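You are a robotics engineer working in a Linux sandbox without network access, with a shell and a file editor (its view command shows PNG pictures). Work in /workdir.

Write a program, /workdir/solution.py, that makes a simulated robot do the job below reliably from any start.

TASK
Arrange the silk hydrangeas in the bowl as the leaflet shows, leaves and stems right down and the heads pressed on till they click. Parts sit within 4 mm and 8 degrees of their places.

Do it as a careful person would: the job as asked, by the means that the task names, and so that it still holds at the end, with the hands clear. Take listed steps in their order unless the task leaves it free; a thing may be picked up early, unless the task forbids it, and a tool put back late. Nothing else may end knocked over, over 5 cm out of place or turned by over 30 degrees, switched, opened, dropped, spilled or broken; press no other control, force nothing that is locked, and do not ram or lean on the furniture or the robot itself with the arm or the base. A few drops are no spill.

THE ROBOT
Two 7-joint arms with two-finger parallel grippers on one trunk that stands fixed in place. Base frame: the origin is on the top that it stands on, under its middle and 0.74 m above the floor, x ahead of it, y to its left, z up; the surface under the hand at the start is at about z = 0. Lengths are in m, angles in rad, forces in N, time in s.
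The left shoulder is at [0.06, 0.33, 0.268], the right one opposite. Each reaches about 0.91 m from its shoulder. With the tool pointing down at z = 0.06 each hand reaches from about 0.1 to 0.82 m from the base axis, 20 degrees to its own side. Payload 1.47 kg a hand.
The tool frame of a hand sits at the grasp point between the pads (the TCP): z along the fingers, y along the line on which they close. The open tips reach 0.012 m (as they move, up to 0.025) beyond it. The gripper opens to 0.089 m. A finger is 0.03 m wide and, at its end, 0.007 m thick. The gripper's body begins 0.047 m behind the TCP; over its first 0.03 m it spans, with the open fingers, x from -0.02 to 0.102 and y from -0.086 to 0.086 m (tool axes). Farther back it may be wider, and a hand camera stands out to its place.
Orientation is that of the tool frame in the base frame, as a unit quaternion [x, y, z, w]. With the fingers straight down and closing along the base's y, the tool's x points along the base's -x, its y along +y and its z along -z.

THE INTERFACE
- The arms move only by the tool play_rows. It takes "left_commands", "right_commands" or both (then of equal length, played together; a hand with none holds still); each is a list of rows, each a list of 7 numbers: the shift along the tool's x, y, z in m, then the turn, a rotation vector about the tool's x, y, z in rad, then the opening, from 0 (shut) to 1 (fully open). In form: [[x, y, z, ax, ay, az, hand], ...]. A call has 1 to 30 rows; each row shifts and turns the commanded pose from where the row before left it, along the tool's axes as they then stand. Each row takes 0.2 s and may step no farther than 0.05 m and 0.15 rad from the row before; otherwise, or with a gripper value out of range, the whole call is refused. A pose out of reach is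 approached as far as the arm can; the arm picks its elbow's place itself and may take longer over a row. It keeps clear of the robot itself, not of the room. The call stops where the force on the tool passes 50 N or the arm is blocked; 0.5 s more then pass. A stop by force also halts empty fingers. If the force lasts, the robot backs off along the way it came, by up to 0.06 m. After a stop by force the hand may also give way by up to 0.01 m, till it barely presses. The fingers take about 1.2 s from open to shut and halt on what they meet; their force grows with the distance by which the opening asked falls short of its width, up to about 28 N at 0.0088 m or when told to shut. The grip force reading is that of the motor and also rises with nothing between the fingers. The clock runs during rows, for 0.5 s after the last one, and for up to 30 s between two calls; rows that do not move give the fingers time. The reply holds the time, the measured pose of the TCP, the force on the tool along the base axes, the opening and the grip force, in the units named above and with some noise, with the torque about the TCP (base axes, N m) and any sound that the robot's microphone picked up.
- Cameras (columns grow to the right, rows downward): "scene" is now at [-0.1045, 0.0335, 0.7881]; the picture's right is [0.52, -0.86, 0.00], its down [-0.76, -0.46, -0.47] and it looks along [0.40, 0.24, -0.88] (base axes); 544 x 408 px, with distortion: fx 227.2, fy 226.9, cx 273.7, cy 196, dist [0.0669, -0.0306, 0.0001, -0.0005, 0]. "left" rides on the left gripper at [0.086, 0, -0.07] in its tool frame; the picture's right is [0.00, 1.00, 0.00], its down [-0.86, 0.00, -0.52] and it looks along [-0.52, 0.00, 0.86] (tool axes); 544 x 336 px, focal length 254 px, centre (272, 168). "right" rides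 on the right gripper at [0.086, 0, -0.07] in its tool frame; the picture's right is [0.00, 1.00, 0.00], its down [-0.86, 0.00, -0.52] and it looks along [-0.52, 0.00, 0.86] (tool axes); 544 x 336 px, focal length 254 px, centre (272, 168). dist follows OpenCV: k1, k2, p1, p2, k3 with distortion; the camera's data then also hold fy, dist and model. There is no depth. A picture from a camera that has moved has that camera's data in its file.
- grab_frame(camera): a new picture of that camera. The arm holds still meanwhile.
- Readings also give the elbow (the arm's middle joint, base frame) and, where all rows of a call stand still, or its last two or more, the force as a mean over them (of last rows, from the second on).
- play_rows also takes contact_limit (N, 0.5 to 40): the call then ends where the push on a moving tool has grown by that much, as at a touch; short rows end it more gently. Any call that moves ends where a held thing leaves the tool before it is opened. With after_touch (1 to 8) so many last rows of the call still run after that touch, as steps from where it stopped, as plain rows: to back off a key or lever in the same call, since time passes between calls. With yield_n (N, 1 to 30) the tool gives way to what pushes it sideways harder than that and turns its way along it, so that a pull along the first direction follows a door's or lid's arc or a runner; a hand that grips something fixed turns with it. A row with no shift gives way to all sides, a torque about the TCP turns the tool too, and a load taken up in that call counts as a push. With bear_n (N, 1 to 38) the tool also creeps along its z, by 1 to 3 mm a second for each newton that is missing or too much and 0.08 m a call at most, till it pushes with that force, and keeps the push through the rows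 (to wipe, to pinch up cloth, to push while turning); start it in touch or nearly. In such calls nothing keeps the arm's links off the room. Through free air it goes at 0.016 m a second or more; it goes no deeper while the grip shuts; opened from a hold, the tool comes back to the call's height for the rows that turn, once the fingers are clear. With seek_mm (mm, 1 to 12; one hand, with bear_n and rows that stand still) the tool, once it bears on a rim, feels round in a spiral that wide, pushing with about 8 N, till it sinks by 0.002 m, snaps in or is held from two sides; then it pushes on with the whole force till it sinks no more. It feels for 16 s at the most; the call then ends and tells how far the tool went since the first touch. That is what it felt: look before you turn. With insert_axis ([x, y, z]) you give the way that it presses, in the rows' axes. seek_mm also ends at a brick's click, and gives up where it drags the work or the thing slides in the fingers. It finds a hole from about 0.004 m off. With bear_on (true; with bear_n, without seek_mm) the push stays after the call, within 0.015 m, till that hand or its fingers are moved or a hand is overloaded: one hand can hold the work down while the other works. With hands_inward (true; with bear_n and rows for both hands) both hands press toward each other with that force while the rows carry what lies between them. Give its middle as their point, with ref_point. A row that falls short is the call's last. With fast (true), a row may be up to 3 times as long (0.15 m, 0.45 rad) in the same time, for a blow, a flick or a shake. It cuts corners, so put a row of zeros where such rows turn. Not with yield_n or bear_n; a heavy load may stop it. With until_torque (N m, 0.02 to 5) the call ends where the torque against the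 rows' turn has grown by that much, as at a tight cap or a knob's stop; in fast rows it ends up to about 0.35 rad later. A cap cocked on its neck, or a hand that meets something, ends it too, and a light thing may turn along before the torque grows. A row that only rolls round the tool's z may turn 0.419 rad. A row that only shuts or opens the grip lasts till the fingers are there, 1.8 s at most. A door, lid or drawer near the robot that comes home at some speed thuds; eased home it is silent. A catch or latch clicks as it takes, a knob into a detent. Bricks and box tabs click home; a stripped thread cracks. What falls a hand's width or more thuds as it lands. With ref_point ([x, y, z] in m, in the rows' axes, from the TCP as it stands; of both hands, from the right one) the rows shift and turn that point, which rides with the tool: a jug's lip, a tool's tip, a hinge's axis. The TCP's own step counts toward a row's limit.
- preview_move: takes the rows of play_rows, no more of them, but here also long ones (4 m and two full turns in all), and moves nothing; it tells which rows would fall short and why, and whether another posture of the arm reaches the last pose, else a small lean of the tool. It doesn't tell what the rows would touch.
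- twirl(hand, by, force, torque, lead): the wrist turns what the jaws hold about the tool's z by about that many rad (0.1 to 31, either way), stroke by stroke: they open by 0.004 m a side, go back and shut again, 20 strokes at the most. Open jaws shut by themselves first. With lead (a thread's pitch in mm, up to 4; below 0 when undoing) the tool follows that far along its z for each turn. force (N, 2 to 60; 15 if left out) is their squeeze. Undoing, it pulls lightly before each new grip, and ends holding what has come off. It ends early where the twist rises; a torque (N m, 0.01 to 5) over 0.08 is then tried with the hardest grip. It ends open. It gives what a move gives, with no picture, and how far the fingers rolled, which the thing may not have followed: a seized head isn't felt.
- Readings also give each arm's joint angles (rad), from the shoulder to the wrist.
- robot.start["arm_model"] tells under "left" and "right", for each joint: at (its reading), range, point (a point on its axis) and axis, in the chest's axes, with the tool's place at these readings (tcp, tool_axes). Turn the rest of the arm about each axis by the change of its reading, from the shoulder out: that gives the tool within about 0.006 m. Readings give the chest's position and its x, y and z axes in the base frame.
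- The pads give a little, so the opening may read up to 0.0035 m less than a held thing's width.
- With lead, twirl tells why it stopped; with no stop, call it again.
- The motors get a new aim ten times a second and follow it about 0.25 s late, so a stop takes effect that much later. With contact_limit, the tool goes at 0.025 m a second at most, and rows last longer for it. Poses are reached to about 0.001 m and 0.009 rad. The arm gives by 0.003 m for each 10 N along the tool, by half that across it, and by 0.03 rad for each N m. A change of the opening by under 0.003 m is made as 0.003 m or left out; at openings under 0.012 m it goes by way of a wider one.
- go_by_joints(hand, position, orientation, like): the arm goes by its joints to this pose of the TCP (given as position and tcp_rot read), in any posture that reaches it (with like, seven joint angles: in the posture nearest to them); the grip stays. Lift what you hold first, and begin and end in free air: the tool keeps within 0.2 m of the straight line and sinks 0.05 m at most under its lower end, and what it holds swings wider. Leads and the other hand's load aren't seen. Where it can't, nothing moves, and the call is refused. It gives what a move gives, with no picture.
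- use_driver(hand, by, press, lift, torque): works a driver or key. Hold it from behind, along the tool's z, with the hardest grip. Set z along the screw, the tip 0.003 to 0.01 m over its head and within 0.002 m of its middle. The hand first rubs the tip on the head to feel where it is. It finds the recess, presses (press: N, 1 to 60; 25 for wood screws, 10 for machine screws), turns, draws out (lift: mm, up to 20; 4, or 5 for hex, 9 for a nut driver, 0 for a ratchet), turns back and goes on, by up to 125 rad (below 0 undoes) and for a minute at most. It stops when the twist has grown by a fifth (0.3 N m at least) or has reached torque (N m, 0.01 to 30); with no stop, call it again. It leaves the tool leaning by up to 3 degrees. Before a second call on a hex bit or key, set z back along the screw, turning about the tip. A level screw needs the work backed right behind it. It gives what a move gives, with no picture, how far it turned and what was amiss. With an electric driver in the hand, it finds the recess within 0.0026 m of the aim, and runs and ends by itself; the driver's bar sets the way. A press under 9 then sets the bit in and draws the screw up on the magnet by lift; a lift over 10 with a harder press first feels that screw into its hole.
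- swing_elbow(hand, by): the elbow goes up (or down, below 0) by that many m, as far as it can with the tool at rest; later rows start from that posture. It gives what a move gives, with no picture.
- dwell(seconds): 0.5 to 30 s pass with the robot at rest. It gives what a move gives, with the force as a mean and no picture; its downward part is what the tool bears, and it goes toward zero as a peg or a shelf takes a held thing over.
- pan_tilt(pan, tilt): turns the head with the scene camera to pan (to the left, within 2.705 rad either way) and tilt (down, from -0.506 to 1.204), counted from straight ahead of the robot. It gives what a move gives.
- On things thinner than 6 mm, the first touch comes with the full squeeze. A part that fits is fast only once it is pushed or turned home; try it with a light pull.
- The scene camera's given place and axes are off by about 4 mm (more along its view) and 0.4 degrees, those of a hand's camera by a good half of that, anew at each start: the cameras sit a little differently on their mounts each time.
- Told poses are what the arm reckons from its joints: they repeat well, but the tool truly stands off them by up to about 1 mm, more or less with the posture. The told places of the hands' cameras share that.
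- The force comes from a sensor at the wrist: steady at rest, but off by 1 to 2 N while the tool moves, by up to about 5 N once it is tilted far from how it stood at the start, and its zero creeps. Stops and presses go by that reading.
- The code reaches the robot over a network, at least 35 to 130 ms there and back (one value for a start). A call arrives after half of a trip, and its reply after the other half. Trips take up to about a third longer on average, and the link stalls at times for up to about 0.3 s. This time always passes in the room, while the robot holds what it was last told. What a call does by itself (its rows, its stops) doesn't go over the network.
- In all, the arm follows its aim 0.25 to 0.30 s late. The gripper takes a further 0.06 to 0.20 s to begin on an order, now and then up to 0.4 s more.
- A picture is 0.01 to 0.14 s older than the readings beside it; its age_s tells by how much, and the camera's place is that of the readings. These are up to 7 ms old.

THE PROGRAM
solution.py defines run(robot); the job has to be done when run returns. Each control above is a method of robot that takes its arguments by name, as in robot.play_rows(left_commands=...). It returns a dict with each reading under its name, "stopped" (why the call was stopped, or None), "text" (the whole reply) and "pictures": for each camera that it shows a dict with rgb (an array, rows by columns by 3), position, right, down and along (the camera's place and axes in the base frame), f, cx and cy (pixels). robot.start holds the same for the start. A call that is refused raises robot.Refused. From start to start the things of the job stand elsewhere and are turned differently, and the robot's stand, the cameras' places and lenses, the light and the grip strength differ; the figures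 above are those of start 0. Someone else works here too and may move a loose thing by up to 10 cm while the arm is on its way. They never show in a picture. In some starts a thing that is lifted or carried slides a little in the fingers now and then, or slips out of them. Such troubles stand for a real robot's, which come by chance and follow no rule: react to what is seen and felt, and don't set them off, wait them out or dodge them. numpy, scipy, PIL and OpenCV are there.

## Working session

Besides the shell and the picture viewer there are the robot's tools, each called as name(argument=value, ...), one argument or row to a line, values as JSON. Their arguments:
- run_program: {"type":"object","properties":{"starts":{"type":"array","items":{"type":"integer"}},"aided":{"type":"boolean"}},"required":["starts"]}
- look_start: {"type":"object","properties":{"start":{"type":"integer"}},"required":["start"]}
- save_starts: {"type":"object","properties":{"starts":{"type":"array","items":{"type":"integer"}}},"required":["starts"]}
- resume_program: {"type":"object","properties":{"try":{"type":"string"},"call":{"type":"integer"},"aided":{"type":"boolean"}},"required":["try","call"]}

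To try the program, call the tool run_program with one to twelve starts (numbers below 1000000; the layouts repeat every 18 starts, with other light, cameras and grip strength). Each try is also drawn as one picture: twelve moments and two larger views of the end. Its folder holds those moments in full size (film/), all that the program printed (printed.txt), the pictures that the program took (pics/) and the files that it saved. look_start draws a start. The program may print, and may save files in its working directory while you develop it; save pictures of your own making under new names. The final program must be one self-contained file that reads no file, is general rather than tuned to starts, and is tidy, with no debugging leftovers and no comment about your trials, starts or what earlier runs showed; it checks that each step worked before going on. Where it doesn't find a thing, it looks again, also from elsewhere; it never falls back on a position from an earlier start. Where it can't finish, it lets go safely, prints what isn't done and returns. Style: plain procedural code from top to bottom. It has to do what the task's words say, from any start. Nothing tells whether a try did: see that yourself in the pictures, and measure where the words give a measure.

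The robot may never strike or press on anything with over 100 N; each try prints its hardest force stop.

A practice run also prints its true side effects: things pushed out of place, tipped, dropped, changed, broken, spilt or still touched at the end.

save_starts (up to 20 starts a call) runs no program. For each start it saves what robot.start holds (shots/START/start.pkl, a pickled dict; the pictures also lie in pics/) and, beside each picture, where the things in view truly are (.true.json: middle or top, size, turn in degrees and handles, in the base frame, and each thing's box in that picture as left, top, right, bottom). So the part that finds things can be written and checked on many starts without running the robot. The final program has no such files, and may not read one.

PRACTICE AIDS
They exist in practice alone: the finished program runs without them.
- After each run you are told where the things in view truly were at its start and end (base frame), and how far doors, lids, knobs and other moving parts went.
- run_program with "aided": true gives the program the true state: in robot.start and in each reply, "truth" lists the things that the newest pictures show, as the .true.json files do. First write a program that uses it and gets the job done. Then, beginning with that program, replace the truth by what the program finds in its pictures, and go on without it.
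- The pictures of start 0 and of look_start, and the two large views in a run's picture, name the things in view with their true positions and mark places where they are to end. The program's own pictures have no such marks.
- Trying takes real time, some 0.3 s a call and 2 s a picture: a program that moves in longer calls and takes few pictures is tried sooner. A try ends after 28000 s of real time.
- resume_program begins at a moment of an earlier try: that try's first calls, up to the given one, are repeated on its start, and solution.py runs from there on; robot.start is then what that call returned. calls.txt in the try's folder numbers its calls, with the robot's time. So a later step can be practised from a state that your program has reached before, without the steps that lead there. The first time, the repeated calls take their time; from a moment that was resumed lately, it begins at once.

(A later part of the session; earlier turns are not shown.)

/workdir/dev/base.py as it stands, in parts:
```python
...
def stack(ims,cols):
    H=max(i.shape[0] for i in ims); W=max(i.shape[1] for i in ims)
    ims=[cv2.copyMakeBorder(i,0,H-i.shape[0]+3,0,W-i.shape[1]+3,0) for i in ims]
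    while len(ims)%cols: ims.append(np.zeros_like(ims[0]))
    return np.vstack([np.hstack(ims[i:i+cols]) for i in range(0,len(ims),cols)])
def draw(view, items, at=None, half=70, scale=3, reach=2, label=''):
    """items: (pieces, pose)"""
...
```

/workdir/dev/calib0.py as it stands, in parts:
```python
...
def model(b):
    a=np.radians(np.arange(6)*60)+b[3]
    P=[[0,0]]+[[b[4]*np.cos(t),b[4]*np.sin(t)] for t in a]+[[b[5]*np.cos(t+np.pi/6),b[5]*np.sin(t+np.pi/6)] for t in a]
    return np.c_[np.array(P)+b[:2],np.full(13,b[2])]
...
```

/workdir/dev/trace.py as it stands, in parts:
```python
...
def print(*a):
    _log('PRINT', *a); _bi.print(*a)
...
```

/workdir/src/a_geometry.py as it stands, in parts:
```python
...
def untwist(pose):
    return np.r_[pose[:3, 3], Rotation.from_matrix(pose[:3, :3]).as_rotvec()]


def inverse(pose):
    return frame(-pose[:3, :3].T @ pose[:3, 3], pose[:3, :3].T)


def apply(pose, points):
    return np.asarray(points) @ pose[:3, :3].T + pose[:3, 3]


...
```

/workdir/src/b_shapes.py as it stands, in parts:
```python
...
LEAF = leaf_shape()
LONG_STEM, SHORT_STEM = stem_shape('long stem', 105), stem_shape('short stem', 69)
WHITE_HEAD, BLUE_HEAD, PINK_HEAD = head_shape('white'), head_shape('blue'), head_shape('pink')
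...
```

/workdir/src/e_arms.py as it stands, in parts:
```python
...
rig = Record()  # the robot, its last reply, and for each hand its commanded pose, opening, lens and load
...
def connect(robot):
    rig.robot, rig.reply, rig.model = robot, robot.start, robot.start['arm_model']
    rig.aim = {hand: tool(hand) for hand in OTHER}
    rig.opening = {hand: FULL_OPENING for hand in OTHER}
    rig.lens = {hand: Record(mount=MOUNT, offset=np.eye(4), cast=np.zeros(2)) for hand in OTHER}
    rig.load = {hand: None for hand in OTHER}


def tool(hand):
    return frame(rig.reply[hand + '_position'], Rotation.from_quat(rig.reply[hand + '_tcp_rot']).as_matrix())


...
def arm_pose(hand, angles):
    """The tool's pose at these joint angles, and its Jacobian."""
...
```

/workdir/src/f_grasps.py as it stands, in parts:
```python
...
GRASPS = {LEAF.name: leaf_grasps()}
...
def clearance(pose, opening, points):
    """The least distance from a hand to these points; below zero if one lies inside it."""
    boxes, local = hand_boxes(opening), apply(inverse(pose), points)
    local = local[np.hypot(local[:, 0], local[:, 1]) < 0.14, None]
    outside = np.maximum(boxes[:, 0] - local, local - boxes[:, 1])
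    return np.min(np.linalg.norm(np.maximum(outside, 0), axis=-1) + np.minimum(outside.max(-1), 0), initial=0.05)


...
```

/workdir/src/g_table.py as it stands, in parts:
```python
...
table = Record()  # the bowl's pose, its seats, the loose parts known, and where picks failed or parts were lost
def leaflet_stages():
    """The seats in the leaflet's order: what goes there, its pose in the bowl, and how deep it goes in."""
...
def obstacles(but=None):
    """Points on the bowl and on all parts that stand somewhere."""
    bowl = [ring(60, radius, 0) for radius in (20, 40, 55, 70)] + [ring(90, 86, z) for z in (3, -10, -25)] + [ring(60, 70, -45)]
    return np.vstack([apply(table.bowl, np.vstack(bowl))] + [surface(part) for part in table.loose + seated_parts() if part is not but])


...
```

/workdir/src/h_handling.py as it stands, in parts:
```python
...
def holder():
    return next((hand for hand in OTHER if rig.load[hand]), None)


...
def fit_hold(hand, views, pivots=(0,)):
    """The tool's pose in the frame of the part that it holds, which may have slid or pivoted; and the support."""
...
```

```bash
cd /workdir; head -60 runs/011_start2/out.txt | cut -c1-200
```

```text
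   2.4 foam 0.910498321056366 [296. 288.  72.]
  20.7 foam 0.9117606282234192 [296. 288.  72.]
  20.7 calibrate [297.  288.2  73.2] 0.05 0.83 [ 0.1 -0.1  0. ] [ 1.4 -9.3] [  2.5 -10.6]
  20.7 survey [357.  -31.8  73.2] view 6 cpu 1
  31.3    found leaf 0.81 [265.6 -32.1  50.4] 4 ERR [ 0.9 -0.1 -2. ] tilt 3.9/4
  31.3    found leaf 0.80 [265.5  31.7  50.4] 4 ERR [ 0.7 -0.3 -2. ] tilt 3.8/4
  31.3    found leaf 0.78 [377.4  31.7  50.4] 3 ERR [ 0.4 -0.3 -1.9] tilt 3.1/4
  31.3    found leaf 0.78 [265.5 -95.9  49.9] 3 ERR [ 0.6  0.  -2.4] tilt 3.3/4
  31.3    found leaf 0.75 [377.4 -32.   50.2] 4 ERR [ 0.7 -0.3 -2.2] tilt 4.0/4
  31.3    found leaf 0.74 [377.3 -95.7  50.2] 4 ERR [ 0.5  0.3 -2.2] tilt 3.6/4
  31.3    found long stem 0.68 [401.8  97.9  95.4] 1 ERR [ 0.1 -0.3 -2. ] tilt 0.8/0
  31.3    found short stem 0.56 [342.3  97.5  60.3] 0 ERR [ 0.3 -0.5 -1.2] tilt 0.2/0
  31.3    found short stem 0.56 [372.5  97.6  58. ] 1 ERR [ 0.6 -0.3 -3.4] tilt 0.9/0
  31.3    found short stem 0.54 [282.3  97.4  60.4] 0 ERR [ 0.3 -0.6 -1.1] tilt 0.5/0
  31.3    found short stem 0.53 [312.5  97.7  60. ] 1 ERR [ 0.6 -0.2 -1.5] tilt 1.2/0
  31.3    found short stem 0.52 [252.4  97.6  60.1] 0 ERR [ 0.4 -0.5 -1.4] tilt 0.3/0
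  31.3    found short stem 0.47 [222.7  97.6  59.6] 1 ERR [ 0.8 -0.3 -1.9] tilt 0.7/0
  31.3 PICK leaf ('left', 0, 0, [265.0, 32.0, 50.0], 'tilt 4')
  46.5    refit pick_up v10 1 0.75 [ 0.5 -0.5  0.2  0.5 -0.  -0.6] ERR [ 0.2  0.2 -1.8] tilt 3.8/4
  46.5    refit pick_up v10 5 0.80 [ 0.1 -0.1  0.1  0.2  0.2  0. ] ERR [ 0.6 -0.2 -1.9] tilt 4.0/4
  51.3    close left True 10.8 27.6 [-0.2  0.   0.5]
  60.8    tie [-0.   0.   0.7]
  60.8    hold inspect v12 2 0.52 [ 0.7 -0.2  1.  -0.5 -0.4  0.1] ERR [ 0.1 -0.5 -0.8] tilt 0.5/0
  60.8    hold inspect v12 1 0.65 [-1.4 -0.2 -1.3 -0.3 -1.7  0.2] ERR [ 2.2 -0.6 -0.8] tilt 2.1/0
  60.8 HANDOVER left
  68.5    hold hand_over v14 2 0.46 [ 0.3 -0.1  0.2 -0.2 -0.4  0.1] ERR [ 0.3 -0.4 -0.4] tilt 44.7/45
  73.2    close right True 5.3 26.6 [-0.7  0.  -0.2]
  75.4   handed over
  83.9    tie [-0. -0. -0.]
  83.9    hold inspect v16 2 0.62 [-0.  -0.8  0.5  0.   0.3  0.8] ERR [ 0.3 -0.4 -0.1] tilt 90.2/89
  83.9    hold inspect v16 1 0.47 [-0.1 -0.4  0.   0.3 -0.   0.2] ERR [ 0.2 -0.4 -0.5] tilt 90.5/89
  83.9 HANDOVER right
  92.8    hold hand_over v18 2 0.63 [-0.7  0.   0.2 -0.6 -0.1  0.2] ERR [ 0.5 -0.4  0.6] tilt 44.5/44
  97.5    close left True 11.3 28.1 [ 0.5 -0.3 -0.7]
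  99.8   handed over
 106.8    tie [-0.2 -0.   0.4]
 106.8    hold inspect v20 2 0.46 [ 0.7 -0.2 -0.7 -0.3  0.3 -0.3] ERR [ 0.  -0.8 -0.6] tilt 0.5/1
 106.8    hold inspect v20 1 0.64 [-1.4 -0.2 -1.5 -0.4 -1.8  0. ] ERR [ 2.1 -0.8 -0.7] tilt 1.8/1
 106.8 HANDOVER left
 114.8    hold hand_over v22 2 0.49 [ 0.2 -0.1  0.1 -0.1 -0.7 -0.2] ERR [ 0.2 -0.1  0.1] tilt 44.9/45
 120.3    close right True 4.8 26.6 [-1.2  0.4  0.2]
 122.5   handed over
 131.0    tie [ 0. -0. -0.]
 131.0    hold inspect v24 2 0.63 [-0.5 -0.9  0.5 -0.   0.2 -0.1] ERR [-0.   0.  -0.4] tilt 89.9/89
 131.0    hold inspect v24 1 0.46 [ 0.2 -0.9  0.   0.4  0.   1. ] ERR [ 0.2 -0.  -0.6] tilt 90.3/89
 131.0 HANDOVER right
 140.1    hold hand_over v26 2 0.63 [-0.3 -0.4  0.2 -0.8  0.1  0.4] ERR [0.2 0.7 1. ] tilt 44.0/44
 145.0    close left True 11.3 27.8 [ 0.8 -0.3 -0.6]
 147.2   handed over
 154.5    tie [-0.3  0.   0.6]
 154.5    hold inspect v28 2 0.46 [-0.1 -0.1 -0.9 -0.3  0.5 -0. ] ERR [ 0.  -0.1 -0.2] tilt 0.4/0
 154.5    hold inspect v28 1 0.75 [-0.7 -0.1  0.4 -0.2  0.2 -0.2] ERR [ 0.6 -0.   0.1] tilt 0.5/0
 154.5 HANDOVER left
 162.1    hold hand_over v30 2 0.50 [ 0.5 -0.1  0.2 -0.  -0.4 -0.4] ERR [ 0.3  0.1 -0.2] tilt 44.9/45
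 166.8    close right True 4.8 26.5 [-0.4 -0.2 -0.4]
 169.0   handed over
 177.3    tie [-0. -0. -0.]
 177.3    hold inspect v32 2 0.66 [-0.6 -1.4  0.4  0.2  0.1  0.2] ERR [ 0.  -0.6  0.5] tilt 90.1/89
 177.3    hold inspect v32 1 0.50 [ 0.1 -0.8 -0.   0.3 -0.   0.9] ERR [ 0.1 -0.6  0.3] tilt 90.4/89
 177.3 HANDOVER right
```

```bash
cd /workdir; sed -n '121,330p' runs/011_start1/out.txt | cut -c1-170 | grep -v 'tie \|close \|handed'
```

```text
 366.4    hold put_in v66 1 0.61 [ 0.2 -0.1 -2.9 -0.2 -2.2 -0.2] ERR [ 1.  -0.4 -1.9] tilt 2.2/0
 366.4 PRINT Trying again: the leaf shifted in the fingers.
 370.7    hold inspect v68 2 0.41 [-0.8  0.   0.2 -0.  -0.2 -0.2] ERR [ 1.4 -0.   0.2] tilt 1.2/1
 370.7    hold inspect v68 1 0.62 [ 0.  -0.  -2.3  0.  -1.8 -0.2] ERR [ 2.2  0.2 -0.6] tilt 0.9/1
 370.7   put_in [-62.0, -36.0, -20.0] yaw -150
 374.8    hold put_in v69 1 0.63 [ 0.7 -0.2 -2.8 -0.3 -2.  -0. ] ERR [ 1.3 -0.4 -1.1] tilt 2.0/0
 378.1    sink 7 high 1.7 False [0.3 0.1] [-0.8  0.3  0.9] True
 380.8    refit put_in v70 1 0.49 [-0.7  0.2 -0.3  0.1  0.2  0.1] ERR [2.1 0.3 0.9] tilt 0.2/3
 380.8 PICK leaf ('left', 0, 0, [377.0, -33.0, 51.0], 'tilt 4')
 386.4    refit pick_up v71 1 0.70 [-0.4 -1.2 -0.2  0.4 -0.6  0.1] ERR [ 0.6  0.4 -1.9] tilt 3.4/4
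 386.4    refit pick_up v71 5 0.74 [-0.  -0.2  0.  -0.1 -0.1 -0.1] ERR [ 0.2 -0.5 -1.7] tilt 3.7/4
 396.7    hold inspect v73 2 0.43 [-0.7 -0.6  0.8 -1.1 -0.1  0.1] ERR [ 1.5 -0.   0.3] tilt 1.0/1
 396.7    hold inspect v73 1 0.55 [-0.7 -0.1 -2.2 -0.1 -1.6  0. ] ERR [ 2.8  0.  -0.7] tilt 2.1/1
 396.7   put_in [0.0, 72.0, -20.0] yaw 90
 402.0    hold put_in v74 1 0.84 [ 1.3  0.1 -1.6  0.2  0.4 -0. ] ERR [-0.1  0.7 -1.8] tilt 0.5/0
 402.0 PRINT Trying again: the leaf shifted in the fingers.
 408.3    hold inspect v76 2 0.36 [-0.2  0.1  0.1 -0.1  0.5 -0.2] ERR [ 1.2  0.  -0.1] tilt 1.1/1
 412.7    hold inspect v78 2 0.63 [ 0.4  0.2 -0.7  0.5  0.3 -0.1] ERR [ 0.4  0.3 -0.9] tilt 0.5/0
 412.7    hold inspect v78 1 0.66 [ 1.  -0.  -1.5 -0.1 -0.8  0.3] ERR [-0.  -0.4 -1.8] tilt 1.0/0
 412.7   put_in [0.0, 72.0, -20.0] yaw 90
 418.1    hold put_in v79 1 0.86 [-0.5  0.1 -0.7  0.2  1.9  0.1] ERR [ 0.7 -0.2 -1.9] tilt 2.1/2
 418.1 PRINT Trying again: the leaf shifted in the fingers.
 425.0    hold inspect v81 2 0.37 [-1.9  0.1  0.9  0.1  2.3 -0.3] ERR [ 1.3  0.8 -0. ] tilt 2.4/2
 429.3    hold inspect v83 2 0.65 [-0.8  0.1 -0.4  0.4  1.7  0. ] ERR [ 0.1  0.5 -1.2] tilt 1.7/2
 429.3    hold inspect v83 1 0.71 [ 0.6 -0.1 -2.  -0.1 -1.3  0.2] ERR [ 0.1  0.4 -2.2] tilt 0.6/2
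 429.3   put_in [0.0, 72.0, -20.0] yaw 90
 434.6    hold put_in v84 1 0.86 [-1.   0.2 -0.7  0.2  3.3 -0.1] ERR [-0.2  0.8 -1.7] tilt 3.1/3
 434.6 PRINT Trying again: the leaf shifted in the fingers.
 441.5    hold inspect v86 2 0.43 [-2.5  0.   1.3 -0.1  3.4  0.2] ERR [1.2 0.1 0.1] tilt 5.2/5
 441.5    hold inspect v86 1 0.62 [ 0.   0.  -2.2  0.  -1.3 -0.2] ERR [ 1.8  0.2 -1.1] tilt 3.9/5
 441.5   put_in [0.0, 72.0, -20.0] yaw 90
 446.1    hold put_in v87 1 0.80 [-1.3  0.2 -1.7  0.4  5.   0.1] ERR [ 0.6 -0.  -1.7] tilt 5.0/5
 446.1 PRINT Trying again: the leaf shifted in the fingers.
 453.7    hold inspect v89 2 0.44 [-2.4 -0.  -0.2 -0.1  4.5  0.1] ERR [ 0.9 -0.2  0.5] tilt 9.6/10
 453.7    hold inspect v89 1 0.66 [ 0.   0.  -0.2  0.2  0.3 -0.3] ERR [0.8 0.  0. ] tilt 10.0/10
 453.7   put_in [0.0, 72.0, -20.0] yaw 90
 458.2    hold put_in v90 1 0.85 [ 1.1  0.1 -1.4  0.3  0.1 -0.1] ERR [-0.7  0.5 -1.5] tilt 0.4/0
 458.2 PRINT Trying again: the leaf shifted in the fingers.
 466.6    hold inspect v92 2 0.40 [-0.3  0.   0.1  0.   0.4  0.1] ERR [ 0.8 -0.  -0.5] tilt 9.9/10
 472.5    hold inspect v94 2 0.76 [ 0.3  0.2 -0.5  0.6  0.1 -0.4] ERR [ 0.5  0.7 -0.2] tilt 9.7/10
 472.5    hold inspect v94 1 0.68 [ 0.7 -0.2 -2.  -0.3 -1.2  0.2] ERR [ 0.5  0.6 -1.4] tilt 8.6/10
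 472.5   put_in [0.0, 72.0, -20.0] yaw 90
 477.6    hold put_in v95 1 0.85 [ 0.6 -0.1 -0.9 -0.3 -0.   0.3] ERR [ 0.   0.4 -1.7] tilt 0.2/0
 480.9    sink 7 high 0.7 False [0.2 0.3] [-0.7  0.2  0.9] True
 483.5    refit put_in v96 1 0.71 [ 0.4 -0.2 -0.3 -0.3  3.  -0.2] ERR [-0.  -2.3  0.7] tilt 3.0/3
 483.5 PICK leaf ('left', 0, 0, [265.0, -32.0, 51.0], 'tilt 4')
 491.1    refit pick_up v97 1 0.75 [-0.  -0.2 -0.1 -0.   0.1  0.3] ERR [ 0.6 -0.2 -1.8] tilt 4.0/4
 491.1    refit pick_up v97 5 0.81 [-0.  -0.1 -0.  -0.2 -0.   0.2] ERR [ 0.6 -0.2 -1.7] tilt 3.9/4
 500.5    hold inspect v99 2 0.44 [-1.7 -0.3 -0.4 -0.5  0.4 -0. ] ERR [ 0.7  0.2 -0. ] tilt 0.7/2
 500.5    hold inspect v99 1 0.58 [-1.3 -0.  -1.4 -0.1 -0.5  0.1] ERR [ 2.2  0.1 -1.1] tilt 0.4/2
 500.5   put_in [-0.0, -72.0, -20.0] yaw -90
 504.1    hold put_in v100 1 0.78 [-0.3  0.   0.1  0.3  1.3  0.1] ERR [-0.1  0.8 -0.6] tilt 1.3/2
 504.1 PRINT Trying again: the leaf shifted in the fingers.
 510.6    hold inspect v102 2 0.37 [-0.9  0.   1.   0.1  1.7 -0.4] ERR [ 1.2  0.  -0.8] tilt 2.2/2
 515.2    hold inspect v104 2 0.67 [-0.4  0.1  0.2  0.4  1.3 -0.2] ERR [ 0.3  0.2 -0.5] tilt 1.7/2
 515.2    hold inspect v104 1 0.66 [ 0.4 -0.1 -0.5 -0.1 -0.2  0.2] ERR [ 0.1 -0.  -0.8] tilt 1.5/2
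 515.2   put_in [-0.0, -72.0, -20.0] yaw -90
 520.7    hold put_in v105 1 0.74 [-0.7  0.1 -0.5  0.2  2.1  0.2] ERR [ 0.4 -0.2 -1.4] tilt 2.0/2
 524.0    sink 7 high 0.4 False [ 0.  -0.9] [-0.8  0.6  1. ] True
 526.6    refit put_in v106 1 0.70 [ 0.8 -0.   0.2  0.1  3.1  0.1] ERR [0.4 1.2 1.2] tilt 3.1/3
 526.6 PICK leaf ('left', 0, 0, [377.0, -96.0, 51.0], 'tilt 4')
 532.0    refit pick_up v107 1 0.70 [-0.  -0.7 -0.4  2.3 -1.  -0.1] ERR [ 0.   0.1 -2.1] tilt 3.5/4
 532.0    refit pick_up v107 5 0.73 [-0.  -0.1 -0.1 -0.  -0.4  0.1] ERR [ 0.2 -0.  -1.9] tilt 3.4/4
 542.1    hold inspect v109 2 0.46 [-0.4 -0.3  0.6 -0.5 -0.8  0.2] ERR [ 1.4  0.4 -0.4] tilt 0.9/0
 542.1    hold inspect v109 1 0.61 [ 0.8  0.1 -1.4  0.2 -4.  -0.1] ERR [2.3 0.5 1.2] tilt 4.8/0
 542.1   put_in [62.0, 36.0, -20.0] yaw 30
 548.6    hold put_in v110 1 0.72 [-0.  -0.   0.1  0.2  0.2 -0. ] ERR [0.3 0.1 0.4] tilt 0.2/1
 548.6 PRINT Trying again: the leaf shifted in the fingers.
 556.3    hold inspect v112 2 0.43 [-0.9 -0.   0.8 -0.1  1.1 -0.3] ERR [ 0.7  0.4 -0.3] tilt 0.7/0
 556.3    hold inspect v112 1 0.57 [ 0.4  0.  -0.4 -0.1 -0.1 -0. ] ERR [ 0.4  0.3 -0.7] tilt 0.8/0
 556.3   put_in [62.0, 36.0, -20.0] yaw 30
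 562.1    hold put_in v113 1 0.66 [ 0.5 -0.1 -0.5  0.2 -0.6  0.1] ERR [-0.5 -0.  -0.2] tilt 0.7/1
 565.3    sink 7 high 1.2 False [ 0.5 -0.2] [-0.9  0.   0.6] True
 568.0    refit put_in v114 1 0.69 [ 0.6 -0.2 -0.5 -0.2  2.7  0.4] ERR [-1.3 -0.1  0.5] tilt 2.7/3
 568.0 PICK leaf ('left', 1, 0, [377.0, 31.0, 51.0], 'tilt 7')
 575.3    refit pick_up v115 1 0.62 [-0.3 -0.9  0.1  0.7 -0.9 -0. ] ERR [ 0.2 -0.  -1.6] tilt 2.7/4
 575.3    refit pick_up v115 5 0.76 [ 0.  -0.1  0.  -0.  -0.   0. ] ERR [ 0.1 -0.6 -1.7] tilt 3.4/4
 585.4    hold inspect v117 2 0.46 [-3.  -0.3  0.2 -0.5  2.6  0.1] ERR [ 1.1 -0.7 -0.2] tilt 12.8/14
 585.4    hold inspect v117 1 0.63 [-0.8 -0.1  0.7 -0.2  0.9 -0.2] ERR [ 1.5 -0.6 -0.1] tilt 13.7/14
 585.4   put_in [62.0, -36.0, -20.0] yaw -30
 589.9    hold put_in v118 1 0.62 [ 1.5  0.1 -2.   0.1 -0.7  0. ] ERR [ 1.2  0.1 -1. ] tilt 0.8/1
 589.9 PRINT Trying again: the leaf shifted in the fingers.
 596.3    hold inspect v120 2 0.37 [-0.9  0.   0.9  0.2  1.1 -0.4] ERR [1.2 0.4 0.5] tilt 13.8/14
 600.7    hold inspect v122 2 0.76 [-0.2  0.1 -0.2  0.3  0.2 -0.6] ERR [ 0.6  0.5 -0.3] tilt 12.8/13
 600.7    hold inspect v122 1 0.63 [ 0.6 -0.1 -0.4 -0.4  0.2  0.2] ERR [ 0.2  0.1 -0.9] tilt 13.0/13
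 600.7   put_in [62.0, -36.0, -20.0] yaw -29
 606.1    hold put_in v123 1 0.54 [-0.2  0.1 -1.2  0.3  0.4  0. ] ERR [-0.1 -1.   0.7] tilt 0.3/4
 609.4    sink 7 high 0.4 False [ 0.9 -0.1] [ 1.  -3.2 -0.2] True
 612.1    refit put_in v124 1 0.69 [ 0.5 -0.3 -0.3  0.2  2.5  0.5] ERR [-1.2  0.6  0.7] tilt 2.5/3
 620.7 PICK long stem ('left', 6, 0, [402.0, 97.0, 95.0], 'tilt 1')
 624.4    refit pick_up v127 1 0.71 [-1.1  1.   0.2  0.5  2.1 -0. ] ERR [-2.   0.4 -2.2] tilt 1.5/0
 624.4    refit pick_up v127 5 0.59 [-0.   0.4  0.3 -0.4  0.1  0.4] ERR [ 0.  -0.6 -2.1] tilt 1.1/0
 634.3    hold inspect v129 2 0.79 [ 0.6  2.3  2.1  1.4 -0.3 -0.2] ERR [0.1 0.7 0.8] tilt 1.6/1
 634.3    hold inspect v129 1 0.71 [-0.6 -0.  -0.7 -0.1  1.5 -0.2] ERR [0.9 0.8 0.1] tilt 1.9/1
 634.3   put_in [0.0, 0.0, -28.0] yaw -180
 637.2    hold put_in v130 1 0.68 [-0.5 -0.  -0.8 -0.1  0.1  0.1] ERR [-0.5  0.2 -0.4] tilt 0.3/1
 641.8    sink 7 high 0.5 False [0.4 0.6] [0.2 0.5 0.5] True
 644.2    refit put_in v131 1 0.38 [-0.1  0.3  0.1  0.4 -0.1 -0.1] ERR [-0.1  0.1 -0.6] tilt 0.4/0
 644.2 PICK short stem ('left', 6, 0, [252.0, 97.0, 61.0], 'tilt 0')
 647.8    refit pick_up v132 1 0.57 [-0.4  0.8  0.3  0.3 -0.1 -0. ] ERR [ 0.1  0.2 -0.5] tilt 0.6/0
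 647.8    refit pick_up v132 5 0.54 [ 0.   0.1  0.1 -0.   0.2  0.1] ERR [ 0.5 -0.6 -0.6] tilt 0.2/0
 659.6    hold inspect v134 2 0.71 [-0.6  1.3  0.4  1.3 -0.8 -0. ] ERR [-0.  -0.3  0.1] tilt 1.7/1
 659.6    hold inspect v134 1 0.61 [-0.1  0.  -0.   0.   0.6 -0.2] ERR [ 0.2 -0.3  0.1] tilt 1.4/1
 659.6   put_in [60.0, 0.0, -28.0] yaw 120
 664.7    hold put_in v135 1 0.49 [-0.7 -0.2 -1.  -0.3  1.3 -0.1] ERR [-0.3  0.  -0.6] tilt 1.4/1
 668.5    sink 7 high -0.1 False [ 0.7 -0.4] [1.1 2.  0.2] True
 671.2    refit put_in v136 1 0.28 [ 0.1 -0.  -0.  -0.2 -0.   0. ] ERR [-0.  -0.2 -0.7] tilt 0.2/0
 671.2 PICK short stem ('left', 6, 0, [372.0, 97.0, 60.0], 'tilt 1')
 674.9    refit pick_up v137 1 0.55 [-0.8  1.2  0.3  0.2  0.2  0. ] ERR [-0.7  0.4 -1. ] tilt 0.8/0
 674.9    refit pick_up v137 5 0.52 [ 0.   0.2 -0.1  0.2  0.4  0.1] ERR [ 0.1 -0.6 -1.4] tilt 1.0/0
 685.0    hold inspect v139 2 0.68 [ 1.1  0.6  1.1  0.7 -2.4 -0.1] ERR [ 0.1  0.4 -0. ] tilt 2.6/1
 685.0    hold inspect v139 1 0.60 [-0.1  0.  -0.1  0.1  0.7 -0.2] ERR [ 0.5  0.4 -0.1] tilt 2.0/1
 685.0   put_in [30.0, 52.0, -28.0] yaw -180
 688.0    hold put_in v140 1 0.56 [ 1.   0.1  1.8  0.  -1.6 -0. ] ERR [-0.5  0.1  1.9] tilt 1.8/1
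 688.0 PRINT Trying again: the short stem shifted in the fingers.
 692.4    hold inspect v142 2 0.69 [ 0.2 -0.   1.6 -0.2  0.8 -0. ] ERR [0.2 0.4 0.6] tilt 1.9/1
 692.4    hold inspect v142 1 0.60 [ 0.1 -0.   0.3 -0.  -0.1 -0. ] ERR [0.2 0.5 0.9] tilt 2.0/1
 692.4   put_in [30.0, 52.0, -28.0] yaw -180
 695.6    hold put_in v143 1 0.62 [-0.2 -0.1  0.1 -0.1 -0.1  0. ] ERR [-0.8 -0.2  0.2] tilt 0.3/1
 700.1    sink 7 high -0.0 False [0.7 0.1] [-0.2  0.5  0.1] True
 702.8    refit put_in v144 1 0.22 [ 0.1  0.3 -0.1 -0.5  0.1 -0. ] ERR [-0.1 -0.1 -0.7] tilt 0.5/0
 702.8 PICK short stem ('left', 6, 0, [342.0, 97.0, 61.0], 'tilt 1')
 706.5    refit pick_up v145 1 0.47 [-0.3  0.8  0.1 -0.9  0.2 -0. ] ERR [-0.2  0.  -0.6] tilt 0.3/0
 706.5    refit pick_up v145 5 0.55 [ 0.1  0.3 -0.5 -0.6  0.1  0.1] ERR [ 0.2 -0.4 -1.2] tilt 0.2/0
 717.4    hold inspect v147 2 0.70 [-0.2  1.   0.5  1.  -0.4 -0.2] ERR [ 0.7  0.2 -0.4] tilt 1.0/1
 717.4    hold inspect v147 1 0.64 [ 0.3  0.   0.2  0.  -0.1 -0.1] ERR [ 0.9  0.3 -0.2] tilt 1.1/1
 717.4   put_in [-30.0, 52.0, -28.0] yaw -180
 720.4    hold put_in v148 1 0.54 [-0.4  0.  -0.2 -0.   0.1 -0. ] ERR [-0.2 -0.1 -0.4] tilt 0.1/0
 724.9    sink 7 high 0.2 False [0.9 0.3] [-0.7  0.1  0.4] True
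 727.6    refit put_in v149 1 0.15 [ 0.   0.7 -0.   0.8  0.  -0. ] ERR [-0.2  0.3 -0.7] tilt 0.8/0
 727.6 PICK short stem ('left', 5, 0, [312.0, 97.0, 60.0], 'tilt 1')
 731.2    refit pick_up v150 1 0.49 [-0.1  0.9  0.4 -0.5 -0.1 -0.1] ERR [ 0.4 -0.1 -0.9] tilt 1.1/0
 731.2    refit pick_up v150 5 0.53 [ 0.1  0.2 -0.1 -0.2  0.1 -0.3] ERR [ 0.5 -0.7 -1.3] tilt 0.8/0
 743.4    hold inspect v152 2 0.72 [-0.4  1.7  0.2  1.2 -0.4  0. ] ERR [0.8 0.5 0.2] tilt 1.2/1
 743.4    hold inspect v152 1 0.60 [-0.2  0.2 -0.5  0.4  0.6  0. ] ERR [ 0.9  0.5 -0.3] tilt 1.4/1
 743.4 HANDOVER left
 751.4    hold hand_over v154 2 0.71 [ 0.3 -0.7  0.5 -0.4  0.4  0.1] ERR [ 0.1  1.8 -1. ] tilt 90.1/91
 767.4    hold inspect v156 2 0.64 [ 0.1  0.2 -0.7  0.2 -0.5  0. ] ERR [ 0.8 -0.3 -1. ] tilt 179.6/180
 767.4    hold inspect v156 1 0.64 [0.  0.1 0.2 0.2 0.  0. ] ERR [ 0.8 -0.3 -1.2] tilt 179.5/180
 767.4 HANDOVER right
 775.6    hold hand_over v158 2 0.55 [-0.3 -0.2  0.5 -0.  -0.   0.1] ERR [-0.   0.6 -0.3] tilt 90.0/90
 793.1    hold inspect v160 2 0.70 [ 0.1 -0.4  0.3 -0.4  0.7  0. ] ERR [-0.   0.4  0.1] tilt 1.0/0
 793.1    hold inspect v160 1 0.64 [-0.6 -0.   0.7 -0.   0.1  0. ] ERR [0.5 0.4 0.8] tilt 1.1/0
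 793.1 HANDOVER left
 803.5    hold hand_over v162 2 0.59 [-1.1  0.1 -0.3  0.2 -0.9  0. ] ERR [-0.4  0.1 -0.2] tilt 89.3/89
 822.1    hold inspect v164 2 0.66 [0.3 0.1 1.7 0.1 0.5 0. ] ERR [ 0.4 -0.5 -1.1] tilt 179.4/180
 822.1    hold inspect v164 1 0.53 [ 0.6  0.1  0.7  0.2 -0.3  0. ] ERR [ 0.8 -0.5 -1.8] tilt 179.5/180
 822.1 HANDOVER right
 831.3    hold hand_over v166 2 0.45 [ 1.7  0.1  1.  -0.3 -9.9 -0.1] ERR [-0.2  0.9 -4.2] tilt 99.9/90
 850.0    hold inspect v168 2 0.64 [-1.2  0.1 -2.2  0.2  6.1  0. ] ERR [ 1.9  0.3 -1.2] tilt 5.9/10
 850.0    hold inspect v168 1 0.62 [-1.1  0.   1.3  0.   0.9 -0. ] ERR [2.4 0.3 0.1] tilt 6.8/10
 850.0   put_in [-60.0, 0.0, -28.0] yaw -180
 853.1    hold put_in v169 1 0.71 [-0.5 -0.   0.6  0.   1.5 -0. ] ERR [ 0.5 -0.3 -0.1] tilt 1.7/4
 857.0    sink 7 high -1.0 False [1.3 0. ] [-0.2  0.2  0.5] True
 859.6    refit put_in v170 1 0.27 [-0.6 -0.1 -0.3 -0.8 -0.5 -0.1] ERR [ 0.5 -0.3 -1. ] tilt 1.0/0
 859.6 PICK short stem ('left', 7, 0, [282.0, 97.0, 60.0], 'tilt 0')
 862.5    refit pick_up v171 1 0.53 [-0.9  0.4  0.1 -0.2  0.4  0.2] ERR [-0.7 -0.4 -0.9] tilt 0.6/0
 862.5    refit pick_up v171 5 0.54 [-0.1  0.1 -0.   0.1  0.2  0.1] ERR [ 0.2 -0.6 -1.1] tilt 0.3/0
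 873.6    hold inspect v173 2 0.66 [ 0.6  1.   0.3  1.2 -0.9  0. ] ERR [-0.5  0.5  0. ] tilt 1.4/1
 873.6    hold inspect v173 1 0.64 [-0.6 -0.3 -1.2 -1.   1.8  0. ] ERR [ 0.   0.5 -1.2] tilt 1.0/1
 873.6   put_in [-30.0, -52.0, -27.0] yaw 120
 877.7    hold put_in v174 1 0.46 [-0.1 -0.3 -0.4 -0.6  0.5  0. ] ERR [-0.7 -0.2 -0.8] tilt 0.8/1
 881.4    sink 7 high 0.4 False [0.3 0.1] [-0.3 -0.2  0.1] True
```

```bash
cd /workdir; sed -n '331,372p' runs/011_start1/out.txt | cut -c1-190 ; tail -12 runs/011_start1/out.txt | cut -c1-250; ls runs/011_start1/pics | head; ls runs/011_start1/pics | wc -l; du -sh runs; df -h . | tail -1
```

```text
 884.2    refit put_in v175 1 0.33 [-0.2  0.1  0.1 -0.3 -0.5  0.2] ERR [ 0.1 -0.3 -0.6] tilt 0.6/0
 884.2 PICK short stem ('right', 44, 0, [223.0, 97.0, 52.0], 'tilt 3')
 888.0    refit pick_up v176 1 0.52 [-0.  -0.9 -0.1  1.5 -0.3  0.2] ERR [ 1.1 -0.2  9.9] tilt 176.4/0
 888.0    refit pick_up v176 5 0.49 [ 0.1 -0.1  0.  -0.4 -0.5 -0.2] ERR [ 1.2 -0.7  9.8] tilt 176.7/0
 892.8    close right True 5.3 26.3 [0.5 0.3 0.8]
 901.8    tie [-0.2 -0.  -0. ]
 901.8    hold inspect v178 2 0.52 [-2.6  0.1  7.4  0.6  3.6 -0.1] ERR [ 0.9 -0.6  2.6] tilt 176.3/2
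 901.8    hold inspect v178 1 0.51 [ 0.  -0.  -0.3  0.   0.8 -0. ] ERR [ 1.4 -0.6  2.9] tilt 175.5/2
 901.8 HANDOVER right
 911.7    hold hand_over v180 2 0.48 [ 1.9  0.1  0.8 -0.2 -0.8 -0.1] ERR [ 0.2 -3.   1.3] tilt 89.3/90
 916.3    close left False 6.7 27.7 [ 0.7 -0.4 -0.6]
 918.5 PRINT Trying again: the left hand missed the short stem.
 926.9    tie [-0.1 -0.   0.5]
 926.9    hold inspect v182 2 0.63 [-0.7 -0.   2.3  0.1 -1.2  0. ] ERR [ 0.9 -0.2 -0.9] tilt 178.2/2
 926.9    hold inspect v182 1 0.57 [ 1.6  0.   1.4  0.  -2.1 -0. ] ERR [ 1.3 -0.1 -2.3] tilt 179.5/2
 926.9 HANDOVER right
 935.2    hold hand_over v184 2 0.51 [ 0.7  0.1  0.7  0.   0.5 -0.1] ERR [0.  0.1 1.2] tilt 88.9/91
 939.9    close left False 6.7 27.3 [ 0.6  0.3 -0.3]
 942.1 PRINT Trying again: the left hand missed the short stem.
 950.6    tie [-0.5  0.   0.2]
 950.6    hold inspect v186 2 0.56 [-0.2 -0.1 -0.7  0.3 -1.3  0. ] ERR [ 0.5 -0.5 -0.3] tilt 179.2/2
 950.6    hold inspect v186 1 0.58 [ 1.3  0.   1.3  0.  -1.4  0. ] ERR [ 0.9 -0.5 -1.5] tilt 179.0/2
 950.6 HANDOVER right
 959.0    hold hand_over v188 2 0.59 [  0.3  -0.1  -0.3  -0.2 -20.3   0.1] ERR [-5.1 -2.2 -9.7] tilt 107.4/91
 959.0 PRINT Trying again: the short stem shifted in the right hand.
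 967.9    tie [-0.4 -0.   0.5]
 967.9    hold inspect v190 2 0.59 [-1.  -0.   0.7  0.1 20.5 -0.2] ERR [ 0.1 -0.7 -0.7] tilt 178.7/2
 967.9    hold inspect v190 1 0.59 [ 1.5  0.1  1.3  0.1 -1.7 -0. ] ERR [ 0.6 -0.7 -2. ] tilt 179.2/2
 967.9 HANDOVER right
 976.5    hold hand_over v192 2 0.53 [ 0.5  0.1 -0.2 -0.3  0.  -0.1] ERR [ 0.4 -0.2  1.1] tilt 89.6/91
 981.3    close left False 6.7 28.0 [ 0.7  0.  -0.4]
 983.5 PRINT Trying again: the left hand missed the short stem.
 992.4    tie [-0.3  0.   0.4]
 992.4    hold inspect v194 2 0.61 [-0.8 -0.   0.1  0.3 -0.1 -0. ] ERR [ 0.3 -0.  -0.2] tilt 179.2/2
 992.4    hold inspect v194 1 0.58 [ 1.4  0.   1.6  0.  -2.   0. ] ERR [ 0.6 -0.  -1.7] tilt 178.8/2
 992.4 HANDOVER right
1000.9    hold hand_over v196 2 0.51 [ 0.1  0.1  0.2 -0.3  0.5 -0.1] ERR [0.7 0.5 0.8] tilt 89.1/91
1005.5    close left False 6.7 27.4 [ 0.3 -0.3 -0.6]
1007.7 PRINT Trying again: the left hand missed the short stem.
1016.4    tie [-0.2  0.   0.2]
1016.4    hold inspect v198 2 0.61 [-1.1 -0.1 -0.4  0.3 -0.3  0. ] ERR [ 0.9 -0.2  0. ] tilt 178.5/2
1016.4    hold inspect v198 1 0.57 [ 1.7  0.   1.8  0.  -2.2  0. ] ERR [ 1.3 -0.2 -1.7] tilt 179.0/2
1143.0 PRINT Trying again: the left hand missed the short stem.
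1154.9    tie [-0.1  0.   0.3]
1154.9    hold inspect v222 2 0.55 [-1.3 -0.   1.4 -0.1  1.6 -0. ] ERR [ 0.7 -0.6 -3.6] tilt 179.5/1
1154.9    hold inspect v222 1 0.57 [-0.  -0.   0.1 -0.  -2.   0. ] ERR [-0.6 -0.7 -3.7] tilt 178.5/1
1154.9 HANDOVER right
1159.7   swing right False [ 53.4 -24.6 -77.2 -54.4 -71.9  49.3] ['heard: thud', 'stopped (right hand): the held thing left the tool; the commanded pose is now the measured one']
1159.7 PRINT Trying again: the right hand was stopped on its way.
1159.7 PRINT Giving up: a short stem could not be seated.
1159.7 SET_DOWN right
1168.8   play set_down right False {'contact_limit': 4} [ -0.3   0.2 -30.1   0.1   0.   -0.1] [0.4 0.  1.1] []
1175.0 PRINT Not in place: short stem, white head, white head, white head, blue head, blue head, blue head, pink head.
1175.0 END cpu 35
000_left.json
000_left.png
000_right.json
000_right.png
000_scene.json
000_scene.png
002_left.json
002_left.png
004_left.json
004_left.png
452
915M	runs
/dev/vda        252G  2.4G   79G   3% /
```

```bash
cd /workdir; cat >> dev/base.py <<'E'
SHAPES={s.name:s for s in (LEAF,LONG_STEM,SHORT_STEM,WHITE_HEAD,BLUE_HEAD,PINK_HEAD)}
class Log(list):
    def view(self,n):
        l=self[n]; v=l['view']
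        if not hasattr(v,'rgb'): v.rgb=cv2.imread(self.files[n])[...,::-1].copy()
        return v
    def at(self,n):
        l=self[n]; rig.reply=l['reply']; table.bowl=l['bowl']
        for m in self: rig.lens[m['hand']]=m['view'].lens
        rig.load={'left':None,'right':None}
        if l['load']:
            h,name,hold,g=l['load']; rig.load[h]=Record(shape=SHAPES[name],hold=hold,grasp=g)
        table.loose=[Record(shape=SHAPES[a],pose=p) for a,p in l['loose']]
        return self.view(n)
def load(run):
    L=Log(pickle.load(open(f'/workdir/runs/{run}/views.pkl','rb')))
    L.files=sorted((f for f in glob.glob(f'/workdir/runs/{run}/pics/*.png') if '/000_' not in f),key=lambda f:int(f.split('/')[-1].split('_')[0]))
    connect(Record(start=pickle.load(open('/workdir/shots/0/start.pkl','rb'))))
    return L
CEN={'leaf': (0.0447, 0, 0.0219), 'long stem': (0, 0, 0.0525), 'short stem': (0, 0, 0.0345)}
def truth_of(l,shape,pose):
    c=apply(pose,CEN.get(shape.name,(0,0,0.025)))
    T=[t for t in l['truth'] if 'centre' in t and t['name']!='leaflet' and all(w in t['name'] for w in shape.name.split())]
    if not T: return None,None
    t=min(T,key=lambda t:np.linalg.norm(t['centre']-c)); return (c-t['centre'])*1000,t
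def dd(a,b):
    s=untwist(inverse(a)@b); return np.r_[s[:3]*1000,np.degrees(s[3:])]
E
cat > dev/u1.py <<'E'
exec(open('/workdir/dev/base.py').read())
L=load('011_start1'); print(len(L),len(L.files))
ims=[]
for n in map(int,sys.argv[1:]):
    v=L.at(n); h=holder(); p=rig.load[h]
    if L[n]['who']=='inspect':
        m=n+1 if L[n]['hand']!=h else n
        p.hold=fit_hold(h,[L.view(m-1),L.view(m)],range(-70,71,10))[0]
    pose=rig.lens[h].offset@tool(h)@inverse(p.hold)
    ims.append(draw(v,[(p.shape.pieces,pose)],apply(pose,p.shape.middle),half=110 if L[n]['hand']==h else 80,scale=2 if L[n]['hand']==h else 2.75,label=str(n)))
cv2.imwrite('/workdir/dev/v.png',stack(ims,4))
E
python3 dev/u1.py 64 65 66 74 121 122 123 87 128 129 133 134
```

```text
223 223
```

View /workdir/dev/v.png

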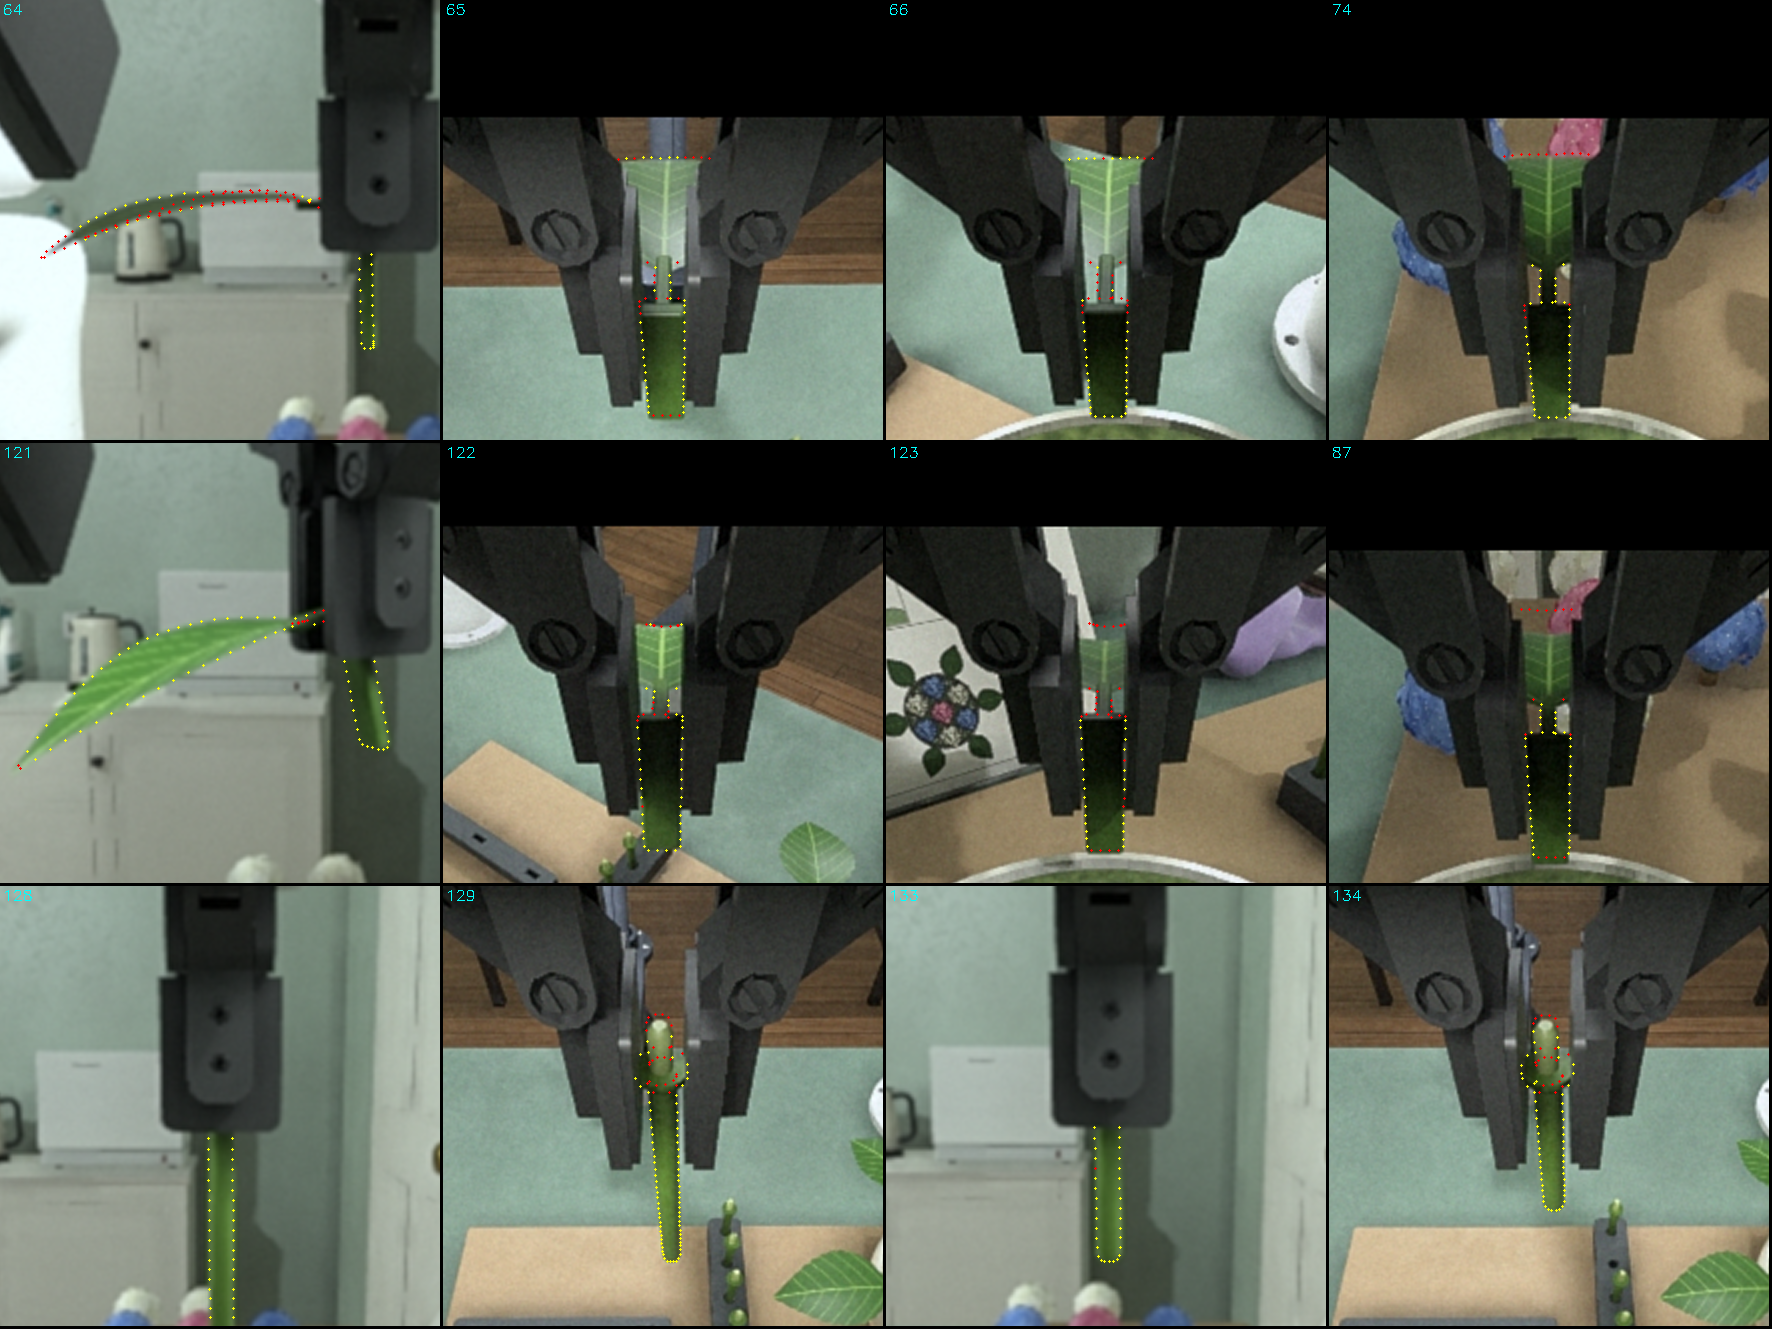

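```bash
cd /workdir; cat > dev/u2.py <<'E'
exec(open('/workdir/dev/base.py').read())
L=load('011_start1'); L.at(12)
print(np.round(rig.model['left']['range'],2).tolist())
np.set_printoptions(precision=2)
def sa(hand,target,m=0.04):
    low, high = np.transpose(rig.model[hand]['range']) + [[m], [-m]]
    angles = np.array([0, -0.4, 0, 2.4, 0, 1.1, 0])
    for _ in range(25):
        pose, jacobian = arm_pose(hand, angles)
        error = np.r_[target[:3, 3] - pose[:3, 3], untwist(target @ inverse(pose))[3:]]
        step = -angles * (0, 0, 0.3, 0, 0.1, 0, 0)
        step += jacobian.T @ np.linalg.solve(jacobian @ jacobian.T + 1e-4 * np.eye(6), error - jacobian @ step)
        angles = angles + step / max(1, 2 * abs(step).max())
        angles = np.r_[np.clip(angles[:6], low[:6], high[:6]), (angles[6] + np.pi) % (2 * np.pi) - np.pi]
    return angles,error*1000
for st in leaflet_stages()[:3]:
  for s in st:
    g=GRASPS[s.shape.name][0 if s.shape is LEAF else 6]
    t=table.bowl@s.place@g.hold
    print(s.shape.name,t[:3,3],*sa('left',t), clearance(t,g.opening,obstacles())*1000)
for n in (53,66,69,169): print(n,L[n]['reply']['left_joint angles'],L[n]['reply']['left_position'])
E
python3 dev/u2.py
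```

```text
[[-3.05, 3.05], [-2.02, 2.06], [-3.05, 3.05], [-0.05, 3.16], [-3.05, 3.05], [-1.66, 3.11], [-3.05, 3.05]]Traceback (most recent call last):
  File "/workdir/dev/u2.py", line 20, in <module>
    print(s.shape.name,t[:3,3],*sa('left',t), clearance(t,g.opening,obstacles())*1000)
                                                                    ~~~~~~~~~^^
  File "/workdir/src/g_table.py", line 29, in obstacles
    return np.vstack([apply(table.bowl, np.vstack(bowl))] + [surface(part) for part in table.loose + seated_parts() if part is not but])
                                                                                                     ~~~~~~~~~~~~^^
  File "/workdir/src/g_table.py", line 23, in seated_parts
    return [seat.part for seat in table.seats if seat.part]
                                  ^^^^^^^^^^^
AttributeError: 'types.SimpleNamespace' object has no attribute 'seats'
```

```bash
cd /workdir; python3 - <<'E'
p='dev/base.py'; s=open(p).read()
s=s.replace("        return self.view(n)\ndef load","        table.seats=[Record(shape=SHAPES[a],place=pl,part=Record(shape=SHAPES[a],pose=p)) for a,pl,p in l['seated']]; table.failed_picks=[]\n        return self.view(n)\ndef load")
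open(p,'w').write(s)
E
python3 dev/u2.py
```

```text
[[-3.05, 3.05], [-2.02, 2.06], [-3.05, 3.05], [-0.05, 3.16], [-3.05, 3.05], [-1.66, 3.11], [-3.05, 3.05]]
leaf [0.24 0.32 0.11] [ 0.05 -1.09 -0.    3.12 -0.    1.07 -0.47] [-14.21   0.66 -18.71   2.16  43.63  -0.11] 4.965769555193567
leaf [0.24 0.25 0.11] [ 0.4  -0.96  0.01  3.12  0.01  0.98  0.92] [-0.36  0.16 -0.42  0.41  0.96  0.01] 4.965769555193604
leaf [0.3  0.36 0.11] [-0.1  -0.67 -0.01  2.99 -0.01  0.82 -1.67] [-0.  0.  0. -0. -0. -0.] 4.965769555193569
leaf [0.3  0.22 0.11] [ 0.42 -0.55  0.02  2.92  0.02  0.77  2.  ] [-0. -0.  0.  0. -0.  0.] 4.965769555193569
leaf [0.36 0.32 0.11] [ 0.05 -0.4  -0.02  2.82 -0.01  0.72 -2.58] [ 0.  0.  0. -0. -0. -0.] 4.965769555193562
leaf [0.36 0.25 0.11] [ 0.23 -0.36  0.03  2.79  0.01  0.71  2.86] [-0. -0.  0. -0. -0.  0.] 4.9657695551935745
long stem [0.3  0.29 0.15] [ 0.17 -0.76  0.    2.91  0.    0.99  0.18] [-0. -0.  0.  0. -0.  0.] 48.40625000000001
short stem [0.36 0.29 0.11] [ 0.14 -0.39  0.    2.8   0.    0.74  0.14] [-0. -0.  0.  0. -0.  0.] 12.406250000000014
short stem [0.33 0.34 0.11] [-0.04 -0.54  0.01  2.9   0.    0.78  1.01] [ 0. -0.  0.  0. -0.  0.] 12.406250000000014
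short stem [0.27 0.34 0.11] [-0.06 -0.88  0.02  3.08  0.01  0.94  2.04] [ 0. -0.  0.  0. -0.  0.] 12.406250000000014
short stem [0.24 0.29 0.11] [ 0.25 -1.07 -0.03  3.12 -0.03  1.07 -2.88] [ -7.96   1.67 -10.25   5.87  23.58  -0.73] 12.406250000000014
short stem [0.27 0.24 0.11] [ 0.43 -0.75 -0.01  3.02 -0.01  0.87 -1.66] [ 0.  0.  0. -0.  0. -0.] 12.406249999999988
short stem [0.33 0.24 0.11] [ 0.34 -0.46  0.    2.85  0.    0.76 -0.71] [-0. -0.  0.  0. -0.  0.] 12.406250000000014
53 [0.08, -1.07, -0.01, 3.026, -0.026, 1.229, -0.44] [0.2395, 0.321, 0.1476]
66 [0.328, -1.033, 0.049, 3.023, 0.075, 1.161, 0.845] [0.2389, 0.254, 0.1473]
69 [0.332, -1.045, 0.054, 3.028, 0.075, 1.161, 0.85] [0.2378, 0.2537, 0.147]
169 [0.555, -0.998, -0.337, 2.927, -0.255, 1.295, 0.464] [0.2427, 0.2876, 0.1616]
```

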